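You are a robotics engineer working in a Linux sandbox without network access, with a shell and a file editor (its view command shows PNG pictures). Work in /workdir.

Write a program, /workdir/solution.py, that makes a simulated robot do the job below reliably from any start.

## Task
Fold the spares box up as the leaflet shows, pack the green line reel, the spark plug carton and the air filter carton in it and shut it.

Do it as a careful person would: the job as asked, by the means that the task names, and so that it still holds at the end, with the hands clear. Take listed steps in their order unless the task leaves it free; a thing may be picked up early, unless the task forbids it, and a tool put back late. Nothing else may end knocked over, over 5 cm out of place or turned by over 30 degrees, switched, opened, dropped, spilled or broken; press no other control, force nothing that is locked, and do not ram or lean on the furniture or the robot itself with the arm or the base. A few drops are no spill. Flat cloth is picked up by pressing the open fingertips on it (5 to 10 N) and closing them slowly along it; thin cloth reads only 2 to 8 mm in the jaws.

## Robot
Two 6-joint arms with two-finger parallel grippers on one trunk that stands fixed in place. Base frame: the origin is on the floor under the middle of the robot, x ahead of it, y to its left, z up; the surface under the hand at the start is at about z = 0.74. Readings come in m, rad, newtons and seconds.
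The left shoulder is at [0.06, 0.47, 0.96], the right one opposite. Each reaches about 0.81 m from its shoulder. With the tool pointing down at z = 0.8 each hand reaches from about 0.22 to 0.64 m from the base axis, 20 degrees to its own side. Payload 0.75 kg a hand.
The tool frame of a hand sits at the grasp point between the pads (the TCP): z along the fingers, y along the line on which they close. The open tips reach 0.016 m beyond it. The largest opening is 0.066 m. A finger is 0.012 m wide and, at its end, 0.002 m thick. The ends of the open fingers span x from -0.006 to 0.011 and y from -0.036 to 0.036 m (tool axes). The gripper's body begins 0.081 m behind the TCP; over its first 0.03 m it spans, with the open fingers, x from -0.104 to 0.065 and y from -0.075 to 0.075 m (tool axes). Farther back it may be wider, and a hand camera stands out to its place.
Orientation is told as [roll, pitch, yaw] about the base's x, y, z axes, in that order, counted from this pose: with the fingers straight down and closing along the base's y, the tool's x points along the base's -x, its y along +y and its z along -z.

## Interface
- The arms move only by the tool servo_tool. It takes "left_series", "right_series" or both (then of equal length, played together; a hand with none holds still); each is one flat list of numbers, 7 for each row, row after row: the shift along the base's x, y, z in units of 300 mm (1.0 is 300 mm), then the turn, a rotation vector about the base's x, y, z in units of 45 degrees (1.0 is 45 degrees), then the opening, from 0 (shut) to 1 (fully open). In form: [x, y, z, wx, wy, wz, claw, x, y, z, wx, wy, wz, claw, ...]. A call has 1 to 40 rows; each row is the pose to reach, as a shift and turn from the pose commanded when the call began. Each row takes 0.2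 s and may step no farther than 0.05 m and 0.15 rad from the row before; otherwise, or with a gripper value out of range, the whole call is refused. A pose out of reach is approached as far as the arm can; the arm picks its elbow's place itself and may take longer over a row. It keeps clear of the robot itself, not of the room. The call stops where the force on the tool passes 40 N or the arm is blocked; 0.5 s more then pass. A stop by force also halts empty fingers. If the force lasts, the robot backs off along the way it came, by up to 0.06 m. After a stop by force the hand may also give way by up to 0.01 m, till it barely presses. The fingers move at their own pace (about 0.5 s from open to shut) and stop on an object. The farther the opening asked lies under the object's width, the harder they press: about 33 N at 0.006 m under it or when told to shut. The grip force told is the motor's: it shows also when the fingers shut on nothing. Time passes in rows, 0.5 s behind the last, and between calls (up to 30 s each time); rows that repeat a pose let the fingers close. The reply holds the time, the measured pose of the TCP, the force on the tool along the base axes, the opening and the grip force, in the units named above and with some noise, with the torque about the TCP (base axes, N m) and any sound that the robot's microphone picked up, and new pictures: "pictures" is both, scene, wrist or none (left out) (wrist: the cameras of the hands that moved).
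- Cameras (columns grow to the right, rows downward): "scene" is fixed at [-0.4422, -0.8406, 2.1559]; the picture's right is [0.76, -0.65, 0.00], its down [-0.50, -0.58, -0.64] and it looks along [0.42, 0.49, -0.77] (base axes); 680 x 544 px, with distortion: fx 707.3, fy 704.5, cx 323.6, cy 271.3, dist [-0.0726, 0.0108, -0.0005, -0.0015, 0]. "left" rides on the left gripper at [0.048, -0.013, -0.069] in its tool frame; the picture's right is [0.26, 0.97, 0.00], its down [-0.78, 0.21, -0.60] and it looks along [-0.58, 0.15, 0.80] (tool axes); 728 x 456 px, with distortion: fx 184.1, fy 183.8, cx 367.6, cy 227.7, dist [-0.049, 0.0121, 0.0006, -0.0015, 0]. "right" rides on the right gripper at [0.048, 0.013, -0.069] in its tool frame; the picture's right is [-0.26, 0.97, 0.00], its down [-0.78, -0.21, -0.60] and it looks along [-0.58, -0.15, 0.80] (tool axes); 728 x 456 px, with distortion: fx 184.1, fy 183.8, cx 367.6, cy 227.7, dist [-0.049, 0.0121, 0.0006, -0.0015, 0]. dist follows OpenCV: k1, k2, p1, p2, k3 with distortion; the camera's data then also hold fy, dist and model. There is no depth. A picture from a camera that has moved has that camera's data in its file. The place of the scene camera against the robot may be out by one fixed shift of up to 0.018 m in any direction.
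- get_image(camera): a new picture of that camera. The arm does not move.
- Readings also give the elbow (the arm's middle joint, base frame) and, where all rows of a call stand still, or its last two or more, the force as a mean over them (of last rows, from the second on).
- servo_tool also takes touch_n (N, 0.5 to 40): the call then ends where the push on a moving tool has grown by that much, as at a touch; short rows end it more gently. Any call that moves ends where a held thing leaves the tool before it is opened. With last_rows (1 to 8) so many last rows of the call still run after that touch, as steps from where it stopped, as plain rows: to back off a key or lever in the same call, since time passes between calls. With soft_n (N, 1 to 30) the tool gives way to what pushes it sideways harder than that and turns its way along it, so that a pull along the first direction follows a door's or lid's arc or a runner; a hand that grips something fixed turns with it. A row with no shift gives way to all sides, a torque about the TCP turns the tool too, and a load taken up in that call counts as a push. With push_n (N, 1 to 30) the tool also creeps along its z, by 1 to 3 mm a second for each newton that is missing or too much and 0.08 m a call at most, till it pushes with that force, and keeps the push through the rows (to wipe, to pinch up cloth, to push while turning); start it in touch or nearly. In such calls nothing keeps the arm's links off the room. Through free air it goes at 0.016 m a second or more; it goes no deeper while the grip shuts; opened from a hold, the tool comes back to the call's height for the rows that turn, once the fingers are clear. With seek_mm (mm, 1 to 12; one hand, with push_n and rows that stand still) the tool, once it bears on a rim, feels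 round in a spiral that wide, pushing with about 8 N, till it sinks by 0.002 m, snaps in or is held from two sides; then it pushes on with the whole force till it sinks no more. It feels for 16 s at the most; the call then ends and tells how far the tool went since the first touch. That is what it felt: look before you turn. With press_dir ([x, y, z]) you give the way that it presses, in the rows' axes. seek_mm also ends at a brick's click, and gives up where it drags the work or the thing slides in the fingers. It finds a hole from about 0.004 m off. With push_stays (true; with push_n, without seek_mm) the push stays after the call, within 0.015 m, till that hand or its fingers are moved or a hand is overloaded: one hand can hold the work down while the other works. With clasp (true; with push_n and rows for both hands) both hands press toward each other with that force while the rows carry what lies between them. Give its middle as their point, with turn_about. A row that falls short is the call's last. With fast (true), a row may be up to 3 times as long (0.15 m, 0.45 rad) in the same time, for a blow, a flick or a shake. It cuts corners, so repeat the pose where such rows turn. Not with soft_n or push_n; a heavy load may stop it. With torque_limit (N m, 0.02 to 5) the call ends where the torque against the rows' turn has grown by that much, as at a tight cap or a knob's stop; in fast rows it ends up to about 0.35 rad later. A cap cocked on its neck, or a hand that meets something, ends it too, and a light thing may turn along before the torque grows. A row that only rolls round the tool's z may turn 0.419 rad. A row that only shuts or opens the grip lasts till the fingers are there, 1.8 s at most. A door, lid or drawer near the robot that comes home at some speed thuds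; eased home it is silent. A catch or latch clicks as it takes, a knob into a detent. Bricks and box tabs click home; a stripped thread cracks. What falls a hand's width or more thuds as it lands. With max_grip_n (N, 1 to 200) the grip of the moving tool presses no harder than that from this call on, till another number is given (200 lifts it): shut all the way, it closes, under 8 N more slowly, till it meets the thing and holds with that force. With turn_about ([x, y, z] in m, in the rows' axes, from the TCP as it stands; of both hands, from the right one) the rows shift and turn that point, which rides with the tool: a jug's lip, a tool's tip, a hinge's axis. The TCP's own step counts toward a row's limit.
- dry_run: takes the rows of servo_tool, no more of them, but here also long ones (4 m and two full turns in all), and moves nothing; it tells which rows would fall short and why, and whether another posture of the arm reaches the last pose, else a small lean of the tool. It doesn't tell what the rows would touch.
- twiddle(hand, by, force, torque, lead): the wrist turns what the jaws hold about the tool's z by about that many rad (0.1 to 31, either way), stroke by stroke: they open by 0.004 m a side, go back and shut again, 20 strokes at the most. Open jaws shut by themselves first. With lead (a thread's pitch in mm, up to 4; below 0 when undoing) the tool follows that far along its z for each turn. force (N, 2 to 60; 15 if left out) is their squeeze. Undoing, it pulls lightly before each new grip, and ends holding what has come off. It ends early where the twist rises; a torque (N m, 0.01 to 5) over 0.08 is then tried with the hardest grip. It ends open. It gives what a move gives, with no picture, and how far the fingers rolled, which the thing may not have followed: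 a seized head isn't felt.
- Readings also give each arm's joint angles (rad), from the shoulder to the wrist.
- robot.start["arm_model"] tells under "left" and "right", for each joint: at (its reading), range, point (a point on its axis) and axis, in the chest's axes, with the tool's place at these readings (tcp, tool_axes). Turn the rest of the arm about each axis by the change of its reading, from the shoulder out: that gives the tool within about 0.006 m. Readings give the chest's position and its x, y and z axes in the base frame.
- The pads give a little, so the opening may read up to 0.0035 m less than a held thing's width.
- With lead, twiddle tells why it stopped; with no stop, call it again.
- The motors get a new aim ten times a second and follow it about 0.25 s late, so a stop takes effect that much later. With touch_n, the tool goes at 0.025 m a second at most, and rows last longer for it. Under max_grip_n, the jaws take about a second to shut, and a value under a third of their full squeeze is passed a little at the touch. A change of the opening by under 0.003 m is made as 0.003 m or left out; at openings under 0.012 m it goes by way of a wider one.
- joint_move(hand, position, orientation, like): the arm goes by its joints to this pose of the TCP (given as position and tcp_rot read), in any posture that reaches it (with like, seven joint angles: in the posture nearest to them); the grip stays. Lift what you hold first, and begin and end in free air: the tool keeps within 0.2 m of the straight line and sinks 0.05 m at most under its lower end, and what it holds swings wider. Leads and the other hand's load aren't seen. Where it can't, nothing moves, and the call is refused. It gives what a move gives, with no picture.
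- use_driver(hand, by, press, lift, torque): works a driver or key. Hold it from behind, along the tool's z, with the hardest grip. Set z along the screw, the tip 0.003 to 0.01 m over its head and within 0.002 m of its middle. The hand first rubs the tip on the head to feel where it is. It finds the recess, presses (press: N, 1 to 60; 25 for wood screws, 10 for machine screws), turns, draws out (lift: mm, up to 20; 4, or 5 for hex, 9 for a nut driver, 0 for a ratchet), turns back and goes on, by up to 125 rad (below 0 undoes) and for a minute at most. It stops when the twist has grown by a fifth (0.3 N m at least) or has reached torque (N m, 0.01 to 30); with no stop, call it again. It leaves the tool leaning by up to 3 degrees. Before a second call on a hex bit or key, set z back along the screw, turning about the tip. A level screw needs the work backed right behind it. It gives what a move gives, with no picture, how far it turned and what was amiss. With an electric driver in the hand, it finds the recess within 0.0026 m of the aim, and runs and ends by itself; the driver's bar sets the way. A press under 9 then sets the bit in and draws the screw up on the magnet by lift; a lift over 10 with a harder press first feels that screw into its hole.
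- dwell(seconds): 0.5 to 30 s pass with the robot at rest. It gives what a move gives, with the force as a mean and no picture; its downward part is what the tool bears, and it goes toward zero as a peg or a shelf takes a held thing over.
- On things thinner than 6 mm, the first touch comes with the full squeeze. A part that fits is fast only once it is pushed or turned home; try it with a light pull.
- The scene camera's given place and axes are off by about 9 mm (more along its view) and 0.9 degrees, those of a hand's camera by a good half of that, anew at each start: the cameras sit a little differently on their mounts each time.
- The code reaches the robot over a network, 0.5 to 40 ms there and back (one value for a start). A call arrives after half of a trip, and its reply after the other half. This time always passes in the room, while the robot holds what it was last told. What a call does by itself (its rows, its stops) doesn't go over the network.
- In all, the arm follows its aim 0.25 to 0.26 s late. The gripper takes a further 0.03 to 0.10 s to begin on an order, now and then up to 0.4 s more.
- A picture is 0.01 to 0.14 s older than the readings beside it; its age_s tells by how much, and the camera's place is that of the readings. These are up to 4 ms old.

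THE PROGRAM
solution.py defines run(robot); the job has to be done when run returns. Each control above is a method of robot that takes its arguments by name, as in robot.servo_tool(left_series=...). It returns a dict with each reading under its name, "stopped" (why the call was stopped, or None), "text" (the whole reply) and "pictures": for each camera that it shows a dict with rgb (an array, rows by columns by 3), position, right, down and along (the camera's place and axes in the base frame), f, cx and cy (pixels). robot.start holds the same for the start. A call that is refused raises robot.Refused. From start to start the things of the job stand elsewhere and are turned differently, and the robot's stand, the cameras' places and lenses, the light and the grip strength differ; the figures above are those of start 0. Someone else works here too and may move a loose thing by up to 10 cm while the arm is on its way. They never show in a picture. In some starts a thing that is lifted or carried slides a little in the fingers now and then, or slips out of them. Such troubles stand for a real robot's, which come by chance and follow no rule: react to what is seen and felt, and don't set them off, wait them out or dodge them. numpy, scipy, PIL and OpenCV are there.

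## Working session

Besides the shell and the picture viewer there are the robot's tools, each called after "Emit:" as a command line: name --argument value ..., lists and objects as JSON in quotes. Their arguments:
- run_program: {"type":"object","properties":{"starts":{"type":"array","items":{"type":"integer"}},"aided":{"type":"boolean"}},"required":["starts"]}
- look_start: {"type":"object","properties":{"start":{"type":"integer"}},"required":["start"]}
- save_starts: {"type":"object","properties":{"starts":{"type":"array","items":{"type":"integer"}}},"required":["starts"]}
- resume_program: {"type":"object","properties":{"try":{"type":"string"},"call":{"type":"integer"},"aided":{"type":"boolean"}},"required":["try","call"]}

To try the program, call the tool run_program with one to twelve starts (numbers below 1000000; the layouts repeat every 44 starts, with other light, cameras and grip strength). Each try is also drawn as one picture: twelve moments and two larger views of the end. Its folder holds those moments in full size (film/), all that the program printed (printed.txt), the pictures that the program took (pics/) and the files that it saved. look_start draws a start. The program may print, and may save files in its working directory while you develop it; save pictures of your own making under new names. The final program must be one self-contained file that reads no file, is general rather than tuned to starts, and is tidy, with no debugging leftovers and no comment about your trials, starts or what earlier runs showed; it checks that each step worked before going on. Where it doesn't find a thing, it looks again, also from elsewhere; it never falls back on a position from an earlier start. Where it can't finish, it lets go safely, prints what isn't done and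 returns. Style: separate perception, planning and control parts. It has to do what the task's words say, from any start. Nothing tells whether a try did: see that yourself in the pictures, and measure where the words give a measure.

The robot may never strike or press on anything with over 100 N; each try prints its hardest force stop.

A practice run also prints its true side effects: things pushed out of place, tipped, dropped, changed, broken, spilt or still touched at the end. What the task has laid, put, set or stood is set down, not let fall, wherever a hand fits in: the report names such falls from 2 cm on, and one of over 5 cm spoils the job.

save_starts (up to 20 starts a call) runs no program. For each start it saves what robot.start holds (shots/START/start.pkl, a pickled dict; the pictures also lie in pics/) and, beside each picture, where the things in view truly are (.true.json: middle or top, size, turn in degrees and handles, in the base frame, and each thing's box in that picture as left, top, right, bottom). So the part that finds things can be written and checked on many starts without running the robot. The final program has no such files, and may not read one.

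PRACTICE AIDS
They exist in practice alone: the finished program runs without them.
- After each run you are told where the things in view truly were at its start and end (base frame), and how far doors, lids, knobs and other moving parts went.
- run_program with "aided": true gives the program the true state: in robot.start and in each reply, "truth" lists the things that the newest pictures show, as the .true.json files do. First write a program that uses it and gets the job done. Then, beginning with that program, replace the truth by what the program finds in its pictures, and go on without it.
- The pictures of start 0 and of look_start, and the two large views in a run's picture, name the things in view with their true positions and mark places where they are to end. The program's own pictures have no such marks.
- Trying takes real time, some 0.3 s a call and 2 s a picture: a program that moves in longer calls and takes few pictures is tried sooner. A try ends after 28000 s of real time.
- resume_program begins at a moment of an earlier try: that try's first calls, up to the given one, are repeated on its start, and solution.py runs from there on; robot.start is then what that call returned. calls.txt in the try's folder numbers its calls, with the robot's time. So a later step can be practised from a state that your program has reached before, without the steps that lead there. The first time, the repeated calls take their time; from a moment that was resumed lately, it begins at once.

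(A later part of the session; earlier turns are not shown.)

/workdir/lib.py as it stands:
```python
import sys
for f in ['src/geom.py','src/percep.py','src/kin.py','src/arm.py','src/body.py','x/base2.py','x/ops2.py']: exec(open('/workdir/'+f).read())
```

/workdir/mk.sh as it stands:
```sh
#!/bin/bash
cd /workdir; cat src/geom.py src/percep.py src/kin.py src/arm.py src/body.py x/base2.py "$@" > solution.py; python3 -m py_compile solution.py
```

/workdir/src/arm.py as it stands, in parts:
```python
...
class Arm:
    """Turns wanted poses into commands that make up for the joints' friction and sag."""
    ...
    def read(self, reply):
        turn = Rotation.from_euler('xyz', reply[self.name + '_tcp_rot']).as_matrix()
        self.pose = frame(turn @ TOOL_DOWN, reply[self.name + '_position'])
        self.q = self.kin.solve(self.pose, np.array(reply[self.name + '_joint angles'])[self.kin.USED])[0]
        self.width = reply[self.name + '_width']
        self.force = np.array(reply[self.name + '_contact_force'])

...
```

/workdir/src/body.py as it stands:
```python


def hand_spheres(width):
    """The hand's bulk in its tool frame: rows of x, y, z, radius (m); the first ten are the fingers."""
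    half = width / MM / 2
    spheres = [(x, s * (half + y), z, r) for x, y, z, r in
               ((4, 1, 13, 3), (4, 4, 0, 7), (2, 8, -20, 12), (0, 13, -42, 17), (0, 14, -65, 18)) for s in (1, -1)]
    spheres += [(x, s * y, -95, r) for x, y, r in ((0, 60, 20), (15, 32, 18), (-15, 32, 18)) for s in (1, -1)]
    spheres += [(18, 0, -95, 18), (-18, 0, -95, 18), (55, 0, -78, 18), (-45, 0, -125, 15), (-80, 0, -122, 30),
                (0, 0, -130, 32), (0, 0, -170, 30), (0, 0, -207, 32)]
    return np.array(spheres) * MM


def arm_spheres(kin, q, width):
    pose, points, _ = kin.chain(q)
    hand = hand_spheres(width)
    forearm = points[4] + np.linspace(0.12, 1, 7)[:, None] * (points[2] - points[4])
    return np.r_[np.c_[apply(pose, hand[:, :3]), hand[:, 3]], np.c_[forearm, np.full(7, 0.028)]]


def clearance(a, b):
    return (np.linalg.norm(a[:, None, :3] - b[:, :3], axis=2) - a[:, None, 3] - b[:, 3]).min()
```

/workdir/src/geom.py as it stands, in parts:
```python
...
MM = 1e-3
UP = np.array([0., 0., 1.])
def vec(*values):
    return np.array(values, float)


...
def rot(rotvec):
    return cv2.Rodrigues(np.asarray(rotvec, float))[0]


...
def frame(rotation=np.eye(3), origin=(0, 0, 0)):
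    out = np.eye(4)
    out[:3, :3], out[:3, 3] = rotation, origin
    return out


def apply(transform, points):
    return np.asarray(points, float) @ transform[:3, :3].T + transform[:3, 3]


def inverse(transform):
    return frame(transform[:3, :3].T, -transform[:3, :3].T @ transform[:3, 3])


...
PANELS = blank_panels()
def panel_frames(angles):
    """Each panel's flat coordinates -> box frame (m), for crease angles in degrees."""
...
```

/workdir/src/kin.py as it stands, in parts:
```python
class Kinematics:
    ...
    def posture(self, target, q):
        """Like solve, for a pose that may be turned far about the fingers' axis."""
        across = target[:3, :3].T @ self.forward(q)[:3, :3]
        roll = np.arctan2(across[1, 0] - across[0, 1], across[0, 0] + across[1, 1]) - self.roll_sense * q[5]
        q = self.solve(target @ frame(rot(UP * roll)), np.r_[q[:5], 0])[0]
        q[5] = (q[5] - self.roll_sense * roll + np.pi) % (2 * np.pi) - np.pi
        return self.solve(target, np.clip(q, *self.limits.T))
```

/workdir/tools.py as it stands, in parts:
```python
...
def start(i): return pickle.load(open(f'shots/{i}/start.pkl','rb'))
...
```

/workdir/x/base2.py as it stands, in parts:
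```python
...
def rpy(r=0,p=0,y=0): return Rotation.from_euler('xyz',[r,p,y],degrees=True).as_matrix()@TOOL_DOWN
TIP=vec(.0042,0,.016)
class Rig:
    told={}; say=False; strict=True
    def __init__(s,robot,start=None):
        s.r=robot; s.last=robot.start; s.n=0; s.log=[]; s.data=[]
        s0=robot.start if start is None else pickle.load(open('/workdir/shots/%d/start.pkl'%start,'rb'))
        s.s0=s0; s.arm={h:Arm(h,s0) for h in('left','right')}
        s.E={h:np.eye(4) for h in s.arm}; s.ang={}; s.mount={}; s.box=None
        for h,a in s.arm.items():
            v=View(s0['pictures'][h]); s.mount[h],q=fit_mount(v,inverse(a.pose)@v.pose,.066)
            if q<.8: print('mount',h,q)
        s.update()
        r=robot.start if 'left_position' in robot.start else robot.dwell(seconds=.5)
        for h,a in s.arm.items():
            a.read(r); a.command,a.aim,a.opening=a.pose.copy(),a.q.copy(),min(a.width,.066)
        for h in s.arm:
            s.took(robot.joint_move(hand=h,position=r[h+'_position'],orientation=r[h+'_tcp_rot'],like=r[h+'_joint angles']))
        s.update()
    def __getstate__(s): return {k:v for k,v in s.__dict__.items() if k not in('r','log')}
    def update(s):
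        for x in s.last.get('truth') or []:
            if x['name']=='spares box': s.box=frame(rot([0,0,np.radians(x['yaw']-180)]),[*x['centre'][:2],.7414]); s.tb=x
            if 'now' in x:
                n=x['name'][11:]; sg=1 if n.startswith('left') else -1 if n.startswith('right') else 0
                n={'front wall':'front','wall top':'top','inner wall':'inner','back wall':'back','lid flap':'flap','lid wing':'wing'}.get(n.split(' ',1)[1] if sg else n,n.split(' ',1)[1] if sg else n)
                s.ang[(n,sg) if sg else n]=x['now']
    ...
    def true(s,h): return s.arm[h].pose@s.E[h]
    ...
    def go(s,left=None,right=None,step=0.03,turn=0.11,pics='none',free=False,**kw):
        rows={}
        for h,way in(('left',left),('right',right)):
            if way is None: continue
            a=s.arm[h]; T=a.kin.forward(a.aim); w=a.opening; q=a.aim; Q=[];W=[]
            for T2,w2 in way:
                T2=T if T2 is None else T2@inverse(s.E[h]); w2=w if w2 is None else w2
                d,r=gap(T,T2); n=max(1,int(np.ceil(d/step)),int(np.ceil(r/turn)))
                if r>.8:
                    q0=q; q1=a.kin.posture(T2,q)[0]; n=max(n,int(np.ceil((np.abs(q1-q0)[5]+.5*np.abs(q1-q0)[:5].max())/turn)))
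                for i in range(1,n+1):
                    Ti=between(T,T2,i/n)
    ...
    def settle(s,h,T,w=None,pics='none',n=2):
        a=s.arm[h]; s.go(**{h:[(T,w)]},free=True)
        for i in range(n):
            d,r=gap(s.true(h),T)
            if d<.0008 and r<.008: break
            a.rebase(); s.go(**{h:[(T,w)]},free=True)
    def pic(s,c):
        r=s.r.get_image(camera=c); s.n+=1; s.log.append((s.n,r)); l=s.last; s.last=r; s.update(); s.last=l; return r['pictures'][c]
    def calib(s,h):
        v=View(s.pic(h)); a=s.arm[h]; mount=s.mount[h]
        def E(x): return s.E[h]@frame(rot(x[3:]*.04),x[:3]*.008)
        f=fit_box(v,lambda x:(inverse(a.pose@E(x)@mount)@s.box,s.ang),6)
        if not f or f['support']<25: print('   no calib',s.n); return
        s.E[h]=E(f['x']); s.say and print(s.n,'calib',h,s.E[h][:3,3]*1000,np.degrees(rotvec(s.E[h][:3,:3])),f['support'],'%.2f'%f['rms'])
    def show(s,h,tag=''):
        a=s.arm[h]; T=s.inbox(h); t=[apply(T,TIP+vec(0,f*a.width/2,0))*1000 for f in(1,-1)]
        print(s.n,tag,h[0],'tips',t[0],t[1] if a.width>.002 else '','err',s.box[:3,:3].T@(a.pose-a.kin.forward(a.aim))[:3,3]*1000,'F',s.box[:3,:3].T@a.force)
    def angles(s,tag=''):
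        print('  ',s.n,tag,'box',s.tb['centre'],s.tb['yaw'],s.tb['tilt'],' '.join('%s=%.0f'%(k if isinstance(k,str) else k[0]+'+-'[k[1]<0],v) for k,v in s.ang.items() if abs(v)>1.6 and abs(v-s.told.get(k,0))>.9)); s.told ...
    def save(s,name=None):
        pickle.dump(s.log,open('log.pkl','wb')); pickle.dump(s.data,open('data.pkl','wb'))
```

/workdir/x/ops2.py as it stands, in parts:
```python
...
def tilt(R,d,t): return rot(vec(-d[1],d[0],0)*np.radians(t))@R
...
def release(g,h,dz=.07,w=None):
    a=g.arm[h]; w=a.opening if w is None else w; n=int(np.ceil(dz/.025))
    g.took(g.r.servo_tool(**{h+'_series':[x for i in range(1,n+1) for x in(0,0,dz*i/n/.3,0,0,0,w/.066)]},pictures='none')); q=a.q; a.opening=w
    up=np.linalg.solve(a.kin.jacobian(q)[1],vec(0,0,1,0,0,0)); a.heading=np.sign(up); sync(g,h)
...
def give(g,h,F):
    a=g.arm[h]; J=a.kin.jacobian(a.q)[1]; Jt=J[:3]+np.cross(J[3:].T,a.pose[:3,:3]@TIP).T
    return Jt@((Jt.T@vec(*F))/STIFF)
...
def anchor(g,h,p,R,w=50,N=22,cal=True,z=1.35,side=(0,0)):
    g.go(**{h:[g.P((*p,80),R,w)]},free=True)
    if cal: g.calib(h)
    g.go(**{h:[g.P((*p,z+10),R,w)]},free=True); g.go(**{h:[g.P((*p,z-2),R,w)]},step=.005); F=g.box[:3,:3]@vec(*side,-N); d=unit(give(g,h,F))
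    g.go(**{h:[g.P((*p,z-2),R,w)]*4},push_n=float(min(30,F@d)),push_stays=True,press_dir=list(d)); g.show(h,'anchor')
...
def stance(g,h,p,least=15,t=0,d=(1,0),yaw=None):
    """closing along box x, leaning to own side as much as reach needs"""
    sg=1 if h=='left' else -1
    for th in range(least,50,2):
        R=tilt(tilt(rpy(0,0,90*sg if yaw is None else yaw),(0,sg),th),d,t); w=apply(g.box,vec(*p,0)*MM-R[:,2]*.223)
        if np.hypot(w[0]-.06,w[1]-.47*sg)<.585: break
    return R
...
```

Emit:
resume_program --try "049_start8" --call 355 --aided true

```text
start 8: the program ran to its end; ended at 475 s after 19 calls; force stops 0; side effects: spares box is still touched; spares box inner is still touched; spares box back is still touched; picture: runs/050_start8/film.png
truly, at the start (base frame, m): spares box middle [0.425, -0.163, 0.741], turned -169.0 degrees; green line reel middle [0.348, 0.196, 0.749], turned -109.0 degrees; spares box inside top [0.425, -0.165, 0.743], turned -169.0 degrees; spark plug carton middle [0.446, 0.175, 0.749], turned -116.0 degrees; air filter carton middle [0.539, 0.202, 0.748], turned -74.0 degrees; spares box inner wall middle [0.397, -0.02, 0.741], turned to 0.0 degrees (shut 90.0, open 0.0); spares box right side middle [0.323, -0.183, 0.741], turned to 0.0 degrees (shut 90.0, open 0.0); spares box right front ear middle [0.304, -0.088, 0.741], turned to -0.0 degrees (shut 90.0, open 0.0); spares box wall top middle [0.402, -0.045, 0.741], turned to -0.0 degrees (shut 90.0, open 0.0); spares box front wall middle [0.407, -0.071, 0.741], turned to -0.0 degrees (shut 90.0, open 0.0); spares box right back ear middle [0.341, -0.275, 0.741], turned to 0.0 degrees (shut 90.0, open 0.0); spares box left front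 ear middle [0.509, -0.048, 0.741], turned to -0.0 degrees (shut 90.0, open 0.0); spares box back wall middle [0.443, -0.256, 0.741], turned to -0.0 degrees (shut 90.0, open 0.0); spares box left side middle [0.527, -0.143, 0.741], turned to 0.0 degrees (shut 90.0, open 0.0); spares box right lid wing middle [0.369, -0.364, 0.741], turned to 0.0 degrees (shut 90.0, open 0.0); spares box left back ear middle [0.545, -0.235, 0.741], turned to 0.0 degrees (shut 90.0, open 0.0)
truly, at the end (base frame, m): spares box middle [0.371, 0.045, 0.741], turned 177.0 degrees; spares box inside top [0.371, 0.043, 0.743], turned 177.0 degrees; spark plug carton middle [0.343, 0.301, 0.749], turned -89.0 degrees; air filter carton middle [0.42, 0.288, 0.748], turned -89.0 degrees; spares box back wall middle [0.366, -0.049, 0.741], turned to 0.0 degrees (shut 90.0, open 0.0); spares box inner wall middle [0.375, 0.104, 0.772], turned to 119.8 degrees (shut 90.0, open 0.0); spares box wall top middle [0.375, 0.115, 0.789], turned to 35.1 degrees (shut 90.0, open 0.0); spares box right front ear middle [0.322, 0.116, 0.765], turned to 89.5 degrees (shut 90.0, open 0.0); spares box right back ear middle [0.279, -0.043, 0.764], turned to -12.1 degrees (shut 90.0, open 0.0); spares box right side middle [0.29, 0.049, 0.764], turned to 89.0 degrees (shut 90.0, open 0.0); spares box left back ear middle [0.451, -0.053, 0.764], turned to -7.4 degrees (shut 90.0, open 0.0); spares box left side middle [0.453, 0.04, 0.764], turned to 88.9 degrees (shut 90.0, open 0.0); spares box lid middle [0.361, -0.138, 0.742], turned to 0.0 degrees (shut 90.0, open 0.0); spares box right lid wing middle [0.288, -0.137, 0.758], turned to 100.9 degrees (shut 90.0, open 0.0); spares box left lid wing middle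 [0.435, -0.145, 0.758], turned to 100.9 degrees (shut 90.0, open 0.0); spares box lid flap middle [0.358, -0.201, 0.759], turned to 101.2 degrees (shut 90.0, open 0.0)
truly, parts that move: spares box inner wall turns from 90 (shut) to 0 (open) degrees: 0 at the start, 0 to 124.3 on the way, 119.8 at the end; spares box right side turns from 90 (shut) to 0 (open) degrees: 0 at the start, 0 to 91.3 on the way, 89 at the end; spares box right front ear turns from 90 (shut) to 0 (open) degrees: -0 at the start, -0 to 92.6 on the way, 89.5 at the end; spares box wall top turns from 90 (shut) to 0 (open) degrees: -0 at the start, -0 to 41.4 on the way, 35.1 at the end; spares box front wall turns from 90 (shut) to 0 (open) degrees: -0 at the start, -0 to 90.5 on the way, 88.7 at the end; spares box right back ear turns from 90 (shut) to 0 (open) degrees: 0 at the start, -12.1 to 0 on the way, -12.1 at the end; spares box left front ear turns from 90 (shut) to 0 (open) degrees: -0 at the start, -0 to 91.8 on the way, 89.5 at the end; spares box back wall turns from 90 (shut) to 0 (open) degrees: -0 at the start, -0 to -0 on the way, 0 at the end
10 anchor r tips [ 34.7 -47.7   6.9] [-25.5 -47.5   5.7] err [4.3 4.  6.3] F [ 0.5 -2.6 16.5]
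13  l tips [ 2.7 64.2 48.9] [ 2.5 38.4 51.8] err [  3.2 -12.1  25.1] F [-8.4  4.8 26. ]
   13  box [0.376, 0.034, 0.741] 172.0 0 inner=91 top=38 front=78 front ear-=93 front ear+=92 side-=91 side+=91 wing-=101
14  l tips [ 1.  53.8 32.9]  err [ 1.8 -9.9  7.6] F [ 0.6 -2.5  5.5]
   14 squeezed box [0.376, 0.034, 0.741] 172.0 0 inner=120 top=34 front=89 front ear-=90 front ear+=90 side-=89 side+=89
15  l tips [ 0.8 48.4 24.2] [ 0.6 44.  24.4] err [ -2.2 -24.4  16.5] F [ 2.  -8.5 13. ]
   15 lower box [0.375, 0.036, 0.741] 173.0 0 top=37
16  l tips [-0.2 48.5 20.5]  err [ -3.  -22.2  12.6] F [ 0.4 -6.8 10.9]
   16 squeezed 20.1 box [0.375, 0.036, 0.741] 173.0 0 
17  l tips [-1.8 46.7 20. ] [-2.1 42.3 20.2] err [ -9.4 -21.3  12.2] F [-1.1 -6.5 14. ]
   17 lower box [0.372, 0.043, 0.741] 176.0 0 inner=120
18  l tips [-2.2 46.4 17.1]  err [ -9.7 -19.4   9.2] F [-0.1 -6.9 10.7]
   18 squeezed 21.0 box [0.372, 0.043, 0.741] 176.0 0 
   REACH 19  row 1 (row 1: the arm can't take that pose from this posture; short by 0.0 m and 0.052 rad)
```

```bash
cd /workdir
python3 - <<'E'
s=open('x/base2.py').read()
s=s.replace("def __init__(s,robot,start=None):","def __init__(s,robot,start=None,run=None):\n        s.snaps={}")
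s=s.replace("""        s.update()
        r=robot.start if""","""        s.update()
        if run:
            S=pickle.load(open('/workdir/runs/%s/snaps.pkl'%run,'rb')); t=min(S,key=lambda t:abs(t-robot.start['t'])); print('resumed',t,robot.start['t'])
            s.E,s.box,s.ang,s.tb,arms=pickle.loads(S[t]); s.told=dict(s.ang)
            for h in s.arm: s.arm[h].__dict__.update(arms[h])
            return
        r=robot.start if""")
s=s.replace("""        rows={}
        for h,way""","""        rows={}; s.snap()
        for h,way""")
s=s.replace("""    def save(s,name=None):
""","""    def snap(s): s.snaps[s.last.get('t')]=pickle.dumps((s.E,s.box,s.ang,s.tb,{h:{k:v for k,v in a.__dict__.items() if k!='kin'} for h,a in s.arm.items()}))
    def save(s,name=None):
        s.snap(); pickle.dump(s.snaps,open('snaps.pkl','wb'))
""")
open('x/base2.py','w').write(s)
s=open('x/ops2.py').read()
s=s[:s.index('SHAPES=')]+'''
def roll2(g,h,first):
    def P(v,z,lean,out=0,F=0):
        T,w=g.P((0,v,z),tilt(rpy(0,0,0),(0,1),lean),np.clip((out-v)/np.cos(np.radians(lean)),0,64),-1); T[:3,3]+=give(g,h,(0,0,-F)); return T,w
    if not first: g.go(**{h:[P(105,85,30,150)]},free=True); g.calib(h)
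    g.go(**{h:[P(92,58,30,140),P(68,60,30,120),P(57,58,30,109),P(48,55,30,82),P(43,48,30,77)]},step=.006,pics='wrist'); g.show(h); g.angles()
    g.go(**{h:[P(40,40,22,76,3),P(40,28,12,76,5),P(43,9,0,76,5)]},step=.006,pics='wrist'); g.show(h); g.angles()
    g.go(**{h:[P(60,9,0,74,5)]},step=.004); g.arm[h].opening=0; g.go(**{h:[(None,0)]*6},pics='wrist'); g.show(h); g.angles('squeezed')
'''
open('x/ops2.py','w').write(s)
E
cat > x/e16.py <<'E'
def run(robot):
    g=Rig(robot,8); g.pic('left'); release(g,'right'); g.told=dict(g.ang); h='left'
    anchor(g,'right',(0,-50),stance(g,'right',(0,-50),28),w=60,N=20,side=(0,0))
    roll2(g,'left',False)
    T=g.true(h); T[:3,3]-=UP*.004
    for F in(10,20,28):
        T2=T.copy(); T2[:3,3]+=give(g,h,(0,0,-F)); g.go(left=[(T2,0)]*4,pics='wrist'); g.show(h); g.angles('F%d w %.1f'%(F,g.arm[h].width*1000))
    g.save()
E
./mk.sh x/ops2.py x/e16.py
```

```text
(no output)
```

Emit:
resume_program --try "049_start8" --call 355 --aided true

```text
start 8: the program ran to its end; ended at 471 s after 19 calls; force stops 0; side effects: spares box is still touched; spares box front is still touched; spares box inner is still touched; picture: runs/051_start8/film.png
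truly, at the start (base frame, m): spares box middle [0.425, -0.163, 0.741], turned -169.0 degrees; green line reel middle [0.348, 0.196, 0.749], turned -109.0 degrees; spares box inside top [0.425, -0.165, 0.743], turned -169.0 degrees; spark plug carton middle [0.446, 0.175, 0.749], turned -116.0 degrees; air filter carton middle [0.539, 0.202, 0.748], turned -74.0 degrees; spares box inner wall middle [0.397, -0.02, 0.741], turned to 0.0 degrees (shut 90.0, open 0.0); spares box right side middle [0.323, -0.183, 0.741], turned to 0.0 degrees (shut 90.0, open 0.0); spares box right front ear middle [0.304, -0.088, 0.741], turned to -0.0 degrees (shut 90.0, open 0.0); spares box wall top middle [0.402, -0.045, 0.741], turned to -0.0 degrees (shut 90.0, open 0.0); spares box front wall middle [0.407, -0.071, 0.741], turned to -0.0 degrees (shut 90.0, open 0.0); spares box right back ear middle [0.341, -0.275, 0.741], turned to 0.0 degrees (shut 90.0, open 0.0); spares box left front ear middle [0.509, -0.048, 0.741], turned to -0.0 degrees (shut 90.0, open 0.0); spares box back wall middle [0.443, -0.256, 0.741], turned to -0.0 degrees (shut 90.0, open 0.0); spares box left side middle [0.527, -0.143, 0.741], turned to 0.0 degrees (shut 90.0, open 0.0); spares box right lid wing middle [0.369, -0.364, 0.741], turned to 0.0 degrees (shut 90.0, open 0.0); spares box left back ear middle [0.545, -0.235, 0.741], turned to 0.0 degrees (shut 90.0, open 0.0)
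truly, at the end (base frame, m): spares box middle [0.373, 0.035, 0.741], turned 173.0 degrees; green line reel middle [0.268, 0.31, 0.749], turned -109.0 degrees; spares box inside top [0.373, 0.033, 0.743], turned 173.0 degrees; spark plug carton middle [0.343, 0.301, 0.749], turned -89.0 degrees; air filter carton middle [0.42, 0.288, 0.748], turned -89.0 degrees; spares box inner wall middle [0.38, 0.092, 0.775], turned to 124.5 degrees (shut 90.0, open 0.0); spares box back wall middle [0.361, -0.059, 0.742], turned to 0.0 degrees (shut 90.0, open 0.0); spares box wall top middle [0.382, 0.105, 0.79], turned to 22.1 degrees (shut 90.0, open 0.0); spares box right front ear middle [0.329, 0.11, 0.765], turned to 89.5 degrees (shut 90.0, open 0.0); spares box left front ear middle [0.435, 0.096, 0.765], turned to 89.5 degrees (shut 90.0, open 0.0); spares box left back ear middle [0.446, -0.069, 0.764], turned to -7.4 degrees (shut 90.0, open 0.0); spares box right back ear middle [0.274, -0.046, 0.764], turned to -12.1 degrees (shut 90.0, open 0.0); spares box right side middle [0.291, 0.045, 0.764], turned to 88.1 degrees (shut 90.0, open 0.0); spares box left side middle [0.455, 0.024, 0.764], turned to 88.1 degrees (shut 90.0, open 0.0); spares box lid middle [0.349, -0.147, 0.742], turned to -0.0 degrees (shut 90.0, open 0.0); spares box left lid wing middle [0.422, -0.159, 0.758], turned to 100.9 degrees (shut 90.0, open 0.0)
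truly, parts that move: spares box inner wall turns from 90 (shut) to 0 (open) degrees: 0 at the start, 0 to 124.5 on the way, 124.5 at the end; spares box right side turns from 90 (shut) to 0 (open) degrees: 0 at the start, 0 to 88.1 on the way, 88.1 at the end; spares box right front ear turns from 90 (shut) to 0 (open) degrees: -0 at the start, -0 to 89.5 on the way, 89.5 at the end; spares box wall top turns from 90 (shut) to 0 (open) degrees: -0 at the start, -0 to 30.1 on the way, 22.1 at the end; spares box front wall turns from 90 (shut) to 0 (open) degrees: -0 at the start, -0 to 88.7 on the way, 88.7 at the end; spares box right back ear turns from 90 (shut) to 0 (open) degrees: 0 at the start, -12.1 to 0 on the way, -12.1 at the end; spares box left front ear turns from 90 (shut) to 0 (open) degrees: -0 at the start, -0 to 91.2 on the way, 89.5 at the end; spares box back wall turns from 90 (shut) to 0 (open) degrees: -0 at the start, -0 to -0 on the way, 0 at the end
10 anchor r tips [ 33.9 -45.3   5.8] [-26.5 -45.1   4.9] err [3.4 4.3 5.4] F [ 0.5 -2.1 16.2]
13  l tips [ 1.4 79.3 28.4] [ 1.7 45.  48.4] err [1.6 2.2 0.2] F [-3.4  3.9  5.4]
   13  box [0.373, 0.032, 0.741] 172.0 0 inner=86 top=24 front=78 front ear-=88 front ear+=91 wing+=101
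14  l tips [-5.4 73.7  4.7] [-5.6 40.6  5.1] err [-2.4 -4.9  1.5] F [-4.   2.2  4.5]
   14  box [0.373, 0.032, 0.741] 172.0 0 inner=114 top=30 front=88 front ear-=89 front ear+=89 side-=88 side+=88
16  l tips [-5.2 69.3  4.6] [-5.8 41.7  5. ] err [ -4.5 -10.8   0.7] F [  6.1 -10.7  -2.1]
   16 squeezed box [0.373, 0.035, 0.741] 173.0 0 inner=123 top=22
17  l tips [-4.9 68.9  3.7] [-5.6 41.7  4.7] err [ 5.3 -5.  13.3] F [ 0.2 -0.3 19.2]
   17 F10 w 27.2 box [0.373, 0.035, 0.741] 173.0 0 inner=124
18  l tips [-5.1 68.5  3.5] [-5.8 41.3  5.1] err [ 10.5 -10.5  23.4] F [ 1.8  0.2 28.2]
   18 F20 w 27.2 box [0.373, 0.035, 0.741] 173.0 0 
19  l tips [-5.2 68.3  3.3] [-5.8 41.4  5.1] err [ 15.  -14.9  31.4] F [ 0.6  1.4 36.2]
   19 F28 w 27.0 box [0.373, 0.035, 0.741] 173.0 0
```

```bash
cd /workdir; python3 - <<'E'
s=open('x/ops2.py').read()
s=s[:s.index("    g.go(**{h:[P(40,40,22,76,3)")]+'''    g.go(**{h:[P(41,40,30,75,2),P(44,32,28,74,3),P(51,25,25,74,4)]},step=.006,pics='wrist'); g.show(h); g.angles()
    def O(lean,F,z=16):
        T,w=g.P((0,73,z),tilt(rpy(0,0,0),(0,1),lean),g.arm[h].width*1000,1); T[:3,3]+=give(g,h,(0,0,-F)); return T,0
    g.arm[h].opening=0
    for lean,F in((25,5),(15,8),(5,10),(-5,12),(-5,20),(-5,28),(-12,28)):
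        g.go(**{h:[O(lean,F)]*4},pics='wrist',turn=.04); g.show(h); g.angles('lean %d F %d w %.1f'%(lean,F,g.arm[h].width*1000))
'''
open('x/ops2.py','w').write(s)
E
cat > x/e16.py <<'E'
def run(robot):
    g=Rig(robot,8); g.pic('left'); release(g,'right'); g.told=dict(g.ang); h='left'
    anchor(g,'right',(0,-50),stance(g,'right',(0,-50),33),w=60,N=20,side=(0,0))
    roll2(g,'left',False)
    g.save()
E
./mk.sh x/ops2.py x/e16.py
```

```text
(no output)
```

Emit:
resume_program --try "049_start8" --call 355 --aided true

```text
start 8: the program ran to its end; ended at 476 s after 21 calls; force stops 0; side effects: spares box is still touched; spares box front is still touched; spares box inner is still touched; picture: runs/052_start8/film.png
truly, at the start (base frame, m): spares box middle [0.425, -0.163, 0.741], turned -169.0 degrees; green line reel middle [0.348, 0.196, 0.749], turned -109.0 degrees; spares box inside top [0.425, -0.165, 0.743], turned -169.0 degrees; spark plug carton middle [0.446, 0.175, 0.749], turned -116.0 degrees; air filter carton middle [0.539, 0.202, 0.748], turned -74.0 degrees; spares box inner wall middle [0.397, -0.02, 0.741], turned to 0.0 degrees (shut 90.0, open 0.0); spares box right side middle [0.323, -0.183, 0.741], turned to 0.0 degrees (shut 90.0, open 0.0); spares box right front ear middle [0.304, -0.088, 0.741], turned to -0.0 degrees (shut 90.0, open 0.0); spares box wall top middle [0.402, -0.045, 0.741], turned to -0.0 degrees (shut 90.0, open 0.0); spares box front wall middle [0.407, -0.071, 0.741], turned to -0.0 degrees (shut 90.0, open 0.0); spares box right back ear middle [0.341, -0.275, 0.741], turned to 0.0 degrees (shut 90.0, open 0.0); spares box left front ear middle [0.509, -0.048, 0.741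], turned to -0.0 degrees (shut 90.0, open 0.0); spares box back wall middle [0.443, -0.256, 0.741], turned to -0.0 degrees (shut 90.0, open 0.0); spares box left side middle [0.527, -0.143, 0.741], turned to 0.0 degrees (shut 90.0, open 0.0); spares box right lid wing middle [0.369, -0.364, 0.741], turned to 0.0 degrees (shut 90.0, open 0.0); spares box left back ear middle [0.545, -0.235, 0.741], turned to 0.0 degrees (shut 90.0, open 0.0)
truly, at the end (base frame, m): spares box middle [0.375, 0.035, 0.741], turned 172.0 degrees; spares box inside top [0.375, 0.034, 0.743], turned 172.0 degrees; spark plug carton middle [0.343, 0.301, 0.749], turned -89.0 degrees; air filter carton middle [0.42, 0.288, 0.748], turned -89.0 degrees; spares box inner wall middle [0.384, 0.1, 0.767], turned to 117.3 degrees (shut 90.0, open 0.0); spares box front wall middle [0.385, 0.106, 0.764], turned to 90.6 degrees (shut 90.0, open 0.0); spares box wall top middle [0.385, 0.103, 0.788], turned to 62.2 degrees (shut 90.0, open 0.0); spares box back wall middle [0.363, -0.058, 0.742], turned to 0.0 degrees (shut 90.0, open 0.0); spares box left front ear middle [0.438, 0.096, 0.765], turned to 90.0 degrees (shut 90.0, open 0.0); spares box right front ear middle [0.331, 0.11, 0.765], turned to 90.0 degrees (shut 90.0, open 0.0); spares box left back ear middle [0.448, -0.069, 0.764], turned to -7.4 degrees (shut 90.0, open 0.0); spares box right back ear middle [0.276, -0.045, 0.764], turned to -12.1 degrees (shut 90.0, open 0.0); spares box left side middle [0.457, 0.024, 0.764], turned to 88.0 degrees (shut 90.0, open 0.0); spares box right side middle [0.294, 0.046, 0.764], turned to 88.0 degrees (shut 90.0, open 0.0); spares box lid middle [0.351, -0.146, 0.742], turned to -0.1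 degrees (shut 90.0, open 0.0); spares box right lid wing middle [0.277, -0.139, 0.758], turned to 101.0 degrees (shut 90.0, open 0.0)
truly, parts that move: spares box inner wall turns from 90 (shut) to 0 (open) degrees: 0 at the start, 0 to 124.1 on the way, 117.3 at the end; spares box right side turns from 90 (shut) to 0 (open) degrees: 0 at the start, 0 to 88 on the way, 88 at the end; spares box right front ear turns from 90 (shut) to 0 (open) degrees: -0 at the start, -0 to 90 on the way, 90 at the end; spares box wall top turns from 90 (shut) to 0 (open) degrees: -0 at the start, -0 to 62.2 on the way, 62.2 at the end; spares box front wall turns from 90 (shut) to 0 (open) degrees: -0 at the start, -0 to 90.6 on the way, 90.6 at the end; spares box right back ear turns from 90 (shut) to 0 (open) degrees: 0 at the start, -12.1 to 0 on the way, -12.1 at the end; spares box left front ear turns from 90 (shut) to 0 (open) degrees: -0 at the start, -0 to 91.1 on the way, 90 at the end; spares box back wall turns from 90 (shut) to 0 (open) degrees: -0 at the start, -0 to -0 on the way, 0 at the end
10 anchor r tips [ 34.5 -44.5   8.7] [-25.8 -44.4   7.6] err [4.1 5.1 8. ] F [ 0.1 -3.2 17.8]
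13  l tips [-0.4 79.1 28.6] [-0.  44.7 48.4] err [0.8 2.1 0.3] F [-4.7  4.5  5.7]
   13  box [0.376, 0.035, 0.741] 172.0 0 inner=85 top=24 front=78 front ear-=88 front ear+=91 wing-=101
14  l tips [-0.  72.7 13.9] [-0.  50.8 24.4] err [ 2.3 -2.8  3.9] F [-1.1  1.2  4.9]
   14  box [0.376, 0.035, 0.741] 172.0 0 inner=118 top=33 front=90 front ear-=90 front ear+=90 side-=86 side+=86
15  l tips [-0.5 71.9 13.9] [-0.5 55.2 21.7] err [ 2.6 -1.1  2.1] F [ 7.6 -3.8 -0.2]
   15 lean 25 F 5 w 18.4 box [0.376, 0.035, 0.741] 172.0 0 inner=124 top=38
16  l tips [ 0.7 70.9 16.1] [ 0.7 58.3 19.7] err [ 5.7 -3.7  8.1] F [ 1.3 -0.2 12.1]
   16 lean 15 F 8 w 13.1 box [0.376, 0.035, 0.741] 172.0 0 inner=122 top=50
17  l tips [ 1.2 69.6 16.9] [ 1.1 60.8 17.9] err [ 7.  -6.5 11.4] F [-0.7 -0.5 11.2]
   17 lean 5 F 10 w 8.9 box [0.376, 0.035, 0.741] 172.0 0 inner=120 top=59
18  l tips [ 1.9 69.3 17.5] [ 2.  60.7 17.1] err [ 8.4 -9.2 14. ] F [ 1.9 -0.6 11.3]
   18 lean -5 F 12 w 8.6 box [0.376, 0.035, 0.741] 172.0 0 inner=119 top=60
19  l tips [ 2.  69.2 17.3] [ 2.  60.6 16.9] err [ 12.4 -12.   21.6] F [ 6.8 -4.5 21.6]
   19 lean -5 F 20 w 8.6 box [0.376, 0.035, 0.741] 172.0 0 
20  l tips [ 1.6 69.  14.9] [ 1.7 60.4 14.7] err [ 16.4 -15.7  27.3] F [ 6.3 -4.9 26.8]
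   20 lean -5 F 28 w 8.6 box [0.376, 0.035, 0.741] 172.0 0 
21  l tips [ 2.9 70.3 15.4] [ 3.1 60.1 13.9] err [ 17.  -15.7  27.8] F [ 1.2  0.6 22.1]
   21 lean -12 F 28 w 10.3 box [0.375, 0.035, 0.741] 172.0 0 inner=117 top=62
```

```bash
cd /workdir
cat > t13.py <<'E'
exec(open('lib.py').read())
import tools
s0=tools.start(8); A={h:Arm(h,s0) for h in('left','right')}
box=frame(rot(UP*np.radians(-8)),(.375,.035,.7414))
def Q(h,p,R,w):
    R=box[:3,:3]@R; T=frame(R,apply(box,vec(*p)*MM)-R@TIP); q,m=A[h].kin.posture(T,A[h].q); return arm_spheres(A[h].kin,q,w*MM),m,q
for uL in(2,40):
  for lx in(0,15):
    L,m,_=Q('left',(uL,68,16),tilt(rpy(0,0,0),(1,0),lx),9)
    for uR in(-55,):
      for yaw in(-90,-45,0,90):
        out=[]
        for ly,lxr in((20,0),(30,0),(40,0),(20,15),(30,15)):
            R,m2,q=Q('right',(uR,66,49),tilt(tilt(rpy(0,0,yaw),(0,-1),ly),(-1,0),lxr),0); out.append('%4.0f%s'%(clearance(L,R)*1000,'!' if m2>.001 else ' '))
        print(uL,lx,uR,yaw,*out)
E
python3 t13.py
```

```text
2 0 -55 -90  -10   -24   -23    -7    -0 
2 0 -55 -45  -35   -24    -9   -16    -7 
2 0 -55 0  -25   -15    -4   -15    -9 
2 0 -55 90  -15   -19   -26   -15    -6 
2 15 -55 -90   -6    -4    -5    10    17 
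2 15 -55 -45   -6     2     8     6    11 
2 15 -55 0   -6    -2    -5    11    15 
2 15 -55 90   -5    -4    -5     6    11 
40 0 -55 -90   -1     2     3    18    22 
40 0 -55 -45    1     7    14    15    18 
40 0 -55 0   -8    -5    -6    11    23 
40 0 -55 90   -1     0     2    15    18 
40 15 -55 -90   17    25    30    35    42 
40 15 -55 -45   15    18    26    41    43 
40 15 -55 0   14    15    12    45    47 
40 15 -55 90   13    23    28    33    39 
```

```bash
cd /workdir; python3 - <<'E'
s=open('x/ops2.py').read()
s=s[:s.index("def roll2")]+'''def roll2(g,h,first,u=40,lx=15):
    def R(lean): return tilt(tilt(rpy(0,0,0),(1,0),lx),(0,1),lean)
    def P(v,z,lean,out=0,F=0):
        T,w=g.P((u,v,z),R(lean),np.clip((out-v)/np.cos(np.radians(lean)),0,64),-1); T[:3,3]+=give(g,h,(0,0,-F)); return T,w
    if not first: g.go(**{h:[P(105,85,30,150)]},free=True); g.calib(h)
    g.go(**{h:[P(92,58,30,140),P(68,60,30,120),P(57,58,30,109),P(48,55,30,82),P(43,48,30,77),P(41,40,30,75,2),P(44,32,28,74,3),P(51,25,25,74,4)]},step=.006,pics='wrist'); g.show(h); g.angles()
    def O(lean,F,z=16,w=9):
        T,w=g.P((u,73,z),R(lean),w,1); T[:3,3]+=give(g,h,(0,0,-F)); return T,0
    g.arm[h].opening=0
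    g.go(**{h:[O(25,5,w=18)]*2+[O(15,8,w=13),O(5,10),O(0,8)]},pics='wrist',turn=.05); g.show(h); g.angles('w %.1f'%(g.arm[h].width*1000))
def ridge(g,h,u=-55,Fs=(10,18,26,32,38)):
    R=tilt(stance(g,h,(u,66),15),(-1,0),8)
    g.go(**{h:[g.P((u,60,85),R,50)]},free=True); g.calib(h); g.settle(h,*g.P((u,66,55),R,0))
    for F in Fs:
        T,w=g.P((u,66,47),R,0); T[:3,3]+=give(g,h,g.box[:3,:3]@vec(0,-.1*F,-F)); g.go(**{h:[(T,w)]*4},step=.006,pics='wrist'); g.show(h); g.angles('F%d'%F)
        if g.last['stopped']: break
'''
open('x/ops2.py','w').write(s)
E
cat > x/e16.py <<'E'
def run(robot):
    g=Rig(robot,8); g.pic('left'); release(g,'right'); g.told=dict(g.ang); h='left'
    anchor(g,'right',(0,-50),stance(g,'right',(0,-50),28),w=60,N=20,side=(0,0))
    roll2(g,'left',False); g.go(left=[(None,0)]*2,max_grip_n=10); release(g,'right',.09)
    ridge(g,'right'); release(g,'right',.04); g.pic('left'); g.angles('off')
    g.go(left=[(None,.03)]*3,max_grip_n=200); release(g,'left'); g.pic('left'); g.angles('set')
    g.save()
E
./mk.sh x/ops2.py x/e16.py
```

```text
(no output)
```

Emit:
resume_program --try "049_start8" --call 355 --aided true

```text
start 8: the program ran to its end; ended at 487 s after 34 calls; force stops 0; side effects: none; picture: runs/053_start8/film.png
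truly, at the start (base frame, m): spares box middle [0.425, -0.163, 0.741], turned -169.0 degrees; green line reel middle [0.348, 0.196, 0.749], turned -109.0 degrees; spares box inside top [0.425, -0.165, 0.743], turned -169.0 degrees; spark plug carton middle [0.446, 0.175, 0.749], turned -116.0 degrees; air filter carton middle [0.539, 0.202, 0.748], turned -74.0 degrees; spares box inner wall middle [0.397, -0.02, 0.741], turned to 0.0 degrees (shut 90.0, open 0.0); spares box right side middle [0.323, -0.183, 0.741], turned to 0.0 degrees (shut 90.0, open 0.0); spares box right front ear middle [0.304, -0.088, 0.741], turned to -0.0 degrees (shut 90.0, open 0.0); spares box wall top middle [0.402, -0.045, 0.741], turned to -0.0 degrees (shut 90.0, open 0.0); spares box front wall middle [0.407, -0.071, 0.741], turned to -0.0 degrees (shut 90.0, open 0.0); spares box right back ear middle [0.341, -0.275, 0.741], turned to 0.0 degrees (shut 90.0, open 0.0); spares box left front ear middle [0.509, -0.048, 0.741], turned to -0.0 degrees (shut 90.0, open 0.0); spares box back wall middle [0.443, -0.256, 0.741], turned to -0.0 degrees (shut 90.0, open 0.0); spares box left side middle [0.527, -0.143, 0.741], turned to 0.0 degrees (shut 90.0, open 0.0); spares box right lid wing middle [0.369, -0.364, 0.741], turned to 0.0 degrees (shut 90.0, open 0.0); spares box left back ear middle [0.545, -0.235, 0.741], turned to 0.0 degrees (shut 90.0, open 0.0)
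truly, at the end (base frame, m): spares box middle [0.372, 0.033, 0.742], turned 173.0 degrees; green line reel middle [0.268, 0.31, 0.749], turned -109.0 degrees; spares box inside top [0.372, 0.031, 0.743], turned 173.0 degrees; spark plug carton middle [0.343, 0.301, 0.749], turned -89.0 degrees; air filter carton middle [0.42, 0.288, 0.748], turned -89.0 degrees; spares box right side middle [0.291, 0.043, 0.764], turned to 89.3 degrees (shut 90.0, open 0.0); spares box right front ear middle [0.328, 0.107, 0.764], turned to 89.6 degrees (shut 90.0, open 0.0); spares box wall top middle [0.381, 0.101, 0.787], turned to 88.4 degrees (shut 90.0, open 0.0); spares box left front ear middle [0.434, 0.094, 0.764], turned to 89.6 degrees (shut 90.0, open 0.0); spares box front wall middle [0.381, 0.104, 0.764], turned to 89.3 degrees (shut 90.0, open 0.0); spares box inner wall middle [0.38, 0.097, 0.765], turned to 90.7 degrees (shut 90.0, open 0.0); spares box left side middle [0.454, 0.023, 0.764], turned to 89.3 degrees (shut 90.0, open 0.0); spares box right back ear middle [0.275, -0.049, 0.764], turned to -12.1 degrees (shut 90.0, open 0.0); spares box back wall middle [0.361, -0.061, 0.742], turned to -0.0 degrees (shut 90.0, open 0.0); spares box left back ear middle [0.445, -0.07, 0.764], turned to -7.4 degrees (shut 90.0, open 0.0); spares box right lid wing middle [0.276, -0.143, 0.758], turned to 100.9 degrees (shut 90.0, open 0.0)
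truly, parts that move: spares box inner wall turns from 90 (shut) to 0 (open) degrees: 0 at the start, 0 to 120.1 on the way, 90.7 at the end; spares box right side turns from 90 (shut) to 0 (open) degrees: 0 at the start, 0 to 89.3 on the way, 89.3 at the end; spares box right front ear turns from 90 (shut) to 0 (open) degrees: -0 at the start, -0 to 90 on the way, 89.6 at the end; spares box wall top turns from 90 (shut) to 0 (open) degrees: -0 at the start, -0 to 90.3 on the way, 88.4 at the end; spares box front wall turns from 90 (shut) to 0 (open) degrees: -0 at the start, -0 to 90.6 on the way, 89.3 at the end; spares box right back ear turns from 90 (shut) to 0 (open) degrees: 0 at the start, -12.1 to 0 on the way, -12.1 at the end; spares box left front ear turns from 90 (shut) to 0 (open) degrees: -0 at the start, -0 to 90 on the way, 89.6 at the end; spares box back wall turns from 90 (shut) to 0 (open) degrees: -0 at the start, -0.6 to -0 on the way, -0 at the end
10 anchor r tips [ 33.4 -45.3   6. ] [-26.8 -45.1   5.1] err [3.  4.3 5.7] F [ 0.2 -3.4 17.3]
13  l tips [40.2 73.6 13.1] [40.3 51.2 23.9] err [ 1.9 -2.   3.3] F [-4.   2.4  6.5]
   13  box [0.373, 0.032, 0.741] 172.0 0 inner=117 top=33 front=90 front ear-=90 front ear+=90 side-=86 side+=86 wing+=101 wing-=101
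14  l tips [42.1 70.3 16.4] [42.1 62.1 16.6] err [ 5.8 -6.8 10.3] F [ 0.1  0.3 10. ]
   14 w 8.2 box [0.373, 0.032, 0.741] 172.0 0 inner=120 top=59 front=91 side-=88 side+=88
   NEAR 18 9
   NEAR 23 6
23  r tips [-53.1  64.5  51.9]  err [ 1.9  7.6 22.9] F [1.  4.4 9.3]
   23 F10 box [0.372, 0.033, 0.742] 172.0 0 inner=119 top=61
   NEAR 24 5
24  r tips [-52.7  64.4  51.9]  err [ 4.5 14.1 37.8] F [ 0.8  5.  14.9]
   24 F18 box [0.372, 0.033, 0.742] 172.0 0 
   NEAR 25 8
25  r tips [-52.8  63.8  49.9]  err [ 5.8 21.4 51.1] F [ 1.6  2.5 19.2]
   25 F26 box [0.372, 0.033, 0.742] 172.0 0 inner=101 top=80
26  r tips [-52.5  64.1  49.6]  err [ 7.1 28.1 62.4] F [-0.1  3.7 28.2]
   26 F32 box [0.372, 0.033, 0.742] 172.0 0 inner=100 top=81
27  r tips [-52.1  65.   48.6]  err [ 8.6 35.3 73.2] F [ 0.5  2.5 33.8]
   27 F38 box [0.372, 0.033, 0.743] 172.0 1 inner=91 top=90
   30 off box [0.372, 0.033, 0.741] 173.0 0 
   34 set box [0.372, 0.033, 0.742] 173.0 0 top=88
```

```bash
cd /workdir
python3 - <<'E'
import pickle
L=pickle.load(open('/workdir/runs/053_start8/log.pkl','rb'))
for n,r in L:
    if n in(25,27): print(n,[k for k in r],'\n',r['text'][:900],'\n')
    t=r.get('text','')
    for l in t.split('\n'):
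        if 'click' in l or 'sound' in l or 'heard' in l: print('>>',n,l)
E
tail -2 runs/053_start8/calls.txt
```

```text
25 ['stopped', 'text', 't', 'left_position', 'left_tcp_rot', 'left_contact_force', 'left_mean force', 'left_ft_torque', 'left_width', 'left_grasp_force', 'left_joint angles', 'left_elbow', 'right_position', 'right_tcp_rot', 'right_contact_force', 'right_mean force', 'right_ft_torque', 'right_width', 'right_grasp_force', 'right_joint angles', 'right_elbow', "right joints allow a turn about the tool's z of", 'chest position', 'chest axes', 'truth', 'pictures'] 
 t: 478.9
left_position: [0.4267, 0.0918, 0.7667]
left_tcp_rot: [0.026, 0.223, -0.153]
left_contact_force: [4.0, -3.8, 6.7]
left_mean force: [3.17, -2.67, 8.05]
left_ft_torque: [0.04, 0.11, 0.0]
left_width: 0.0089
left_grasp_force: 11.2
left_joint angles: [0.761, 1.009, 0.0, 0.93, 0.106, 1.403, 0.576]
left_elbow: [0.2669, 0.2732, 1.0689]
right_position: [0.3287, 0.0938, 0.8042]
right_tcp_rot: [0.136, 0.299, -1.665]
right_contact_force: [1.9, 2.3, 19.2]
right_mean force: [1.46, 3.45, 20.86]
right_ft_torque: [0.03, -0.05, 0.05]
right_width: 0.0
right_grasp_force: 20.6
right_joint angles: [1.136, 0.935, 0.0, 0.965, -0.038, 0.916, 2.84]
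right_elbow: [0.177, -0.2192, 1.0899]
right joints allow a turn about the tool's z of: [0.175, -5.76]
chest position: [-0.0002, -0.0, 0.9598]
chest axes: [[1.0, 0.0, 0.0002], [0.0, 1.0, 0.0002], [-0.0002, -0.0002, 1.0]] 

>> 26 heard: click, click
27 ['stopped', 'text', 't', 'left_position', 'left_tcp_rot', 'left_contact_force', 'left_mean force', 'left_ft_torque', 'left_width', 'left_grasp_force', 'left_joint angles', 'left_elbow', 'right_position', 'right_tcp_rot', 'right_contact_force', 'right_mean force', 'right_ft_torque', 'right_width', 'right_grasp_force', 'right_joint angles', 'right_elbow', "right joints allow a turn about the tool's z of", 'chest position', 'chest axes', 'truth', 'pictures'] 
 t: 482.3
left_position: [0.427, 0.0926, 0.7657]
left_tcp_rot: [0.03, 0.222, -0.152]
left_contact_force: [3.7, -3.2, 5.8]
left_mean force: [3.71, -2.93, 5.86]
left_ft_torque: [0.03, 0.03, -0.04]
left_width: 0.0089
left_grasp_force: 10.7
left_joint angles: [0.761, 1.011, 0.0, 0.932, 0.105, 1.401, 0.576]
left_elbow: [0.2669, 0.2732, 1.0689]
right_position: [0.3293, 0.0944, 0.8025]
right_tcp_rot: [0.155, 0.342, -1.66]
right_contact_force: [0.8, 2.4, 33.8]
right_mean force: [-0.21, 3.2, 34.64]
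right_ft_torque: [0.11, -0.09, 0.01]
right_width: 0.0
right_grasp_force: 20.5
right_joint angles: [1.136, 0.908, 0.0, 1.037, -0.044, 0.824, 2.845]
right_elbow: [0.1753, -0.222, 1.098]
right joints allow a turn about the tool's z of: [0.175, -5.76]
chest position: [-0.0004, -0.0002, 0.9598]
chest axes: [[1.0, 0.0, 0.0005], [0.0, 1.0, 0.0003], [-0.0005, -0.0003, 1.0]] 

388 487.1 s joint_move
389 487.1 s get_image
```

View /workdir/runs/053_start8/film/11_487s.png

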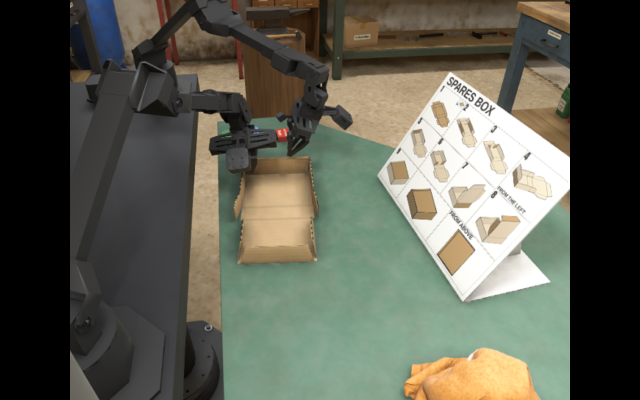

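```bash
cd /workdir; cat > t13.py <<'E'
exec(open('lib.py').read())
import tools
s0=tools.start(8); A={h:Arm(h,s0) for h in('left','right')}
box=frame(rot(UP*np.radians(0)),(.375,.02,.7414))
def Q(h,p,R,w):
    R=box[:3,:3]@R; T=frame(R,apply(box,vec(*p)*MM)-R@TIP); q,m=A[h].kin.posture(T,A[h].q); return arm_spheres(A[h].kin,q,w*MM),m,q
def card_gap(S,ang,skip=()):
    S=S.copy(); S[:,:3]=apply(inverse(box),S[:,:3]); best=(9,None)
    for n,F in panel_frames(ang).items():
        if n in skip: continue
        P=apply(inverse(F),S[:,:3])/MM; o=np.array(PANELS[n][3],np.float32)
        d=np.array([max(0,-cv2.pointPolygonTest(o,(float(x),float(y)),True)) for x,y,z in P]); g=(np.hypot(d,P[:,2])-1.35-S[:,3]/MM).min()
        if g<best[0]*1000 : best=(g/1000,n)
    return round(best[0]*1000),best[1]
ang={'front':90,'top':90,'inner':90,'flap':101}
for s in(1,-1): ang.update({('side',s):90,('front ear',s):90,('wing',s):101})
if __name__=='__main__':
  for s in(1,-1):
    turn=-s; yaw=min((-270,-90,90,270),key=lambda y:abs(y+turn*75-50)); R0=rot(vec(0,s*np.pi/2,0))@rpy(0,0,yaw); Rs=[]
    for e in range(-10,151,10):
        F=panel_frames({('side',s):89,('back ear',s):e})['back ear',s]; Rs.append(Q('right',apply(F,vec(s*106.5,-101.3,0)*MM)*1000,F[:3,:3]@R0,2))
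    print(s,yaw,max(r[1] for r in Rs),np.degrees([Rs[0][2][5],Rs[-1][2][5]]))
    for u in(0,-25*s,-40*s):
        out=[]
        for v,l in((15,18),(25,12),(15,25),(5,32)):
            L=Q('left',(u,v,1.35),tilt(rpy(0,0,90),(0,1),l),40)[0]; out.append('%4.0f %s'%(min(clearance(L,r[0]) for r in Rs)*1000,card_gap(L,ang,['base'])[0]))
        print(u,*out)
E
python3 t13.py
```

```text
1 90 4.637882083966106e-07 [-56.1 108.9]
0  -10 11   -9 8   -3 4   -1 7
-25    8 7    9 8   15 4   17 5
-40   17 -5   16 -4   27 -8   29 -9
-1 -90 3.994084813533212e-07 [160.6   1.8]
0  -15 11  -20 8    1 4    9 7
25   -2 7   -7 8   12 4   12 5
40    8 -5    3 -4   16 -8   17 -9
```

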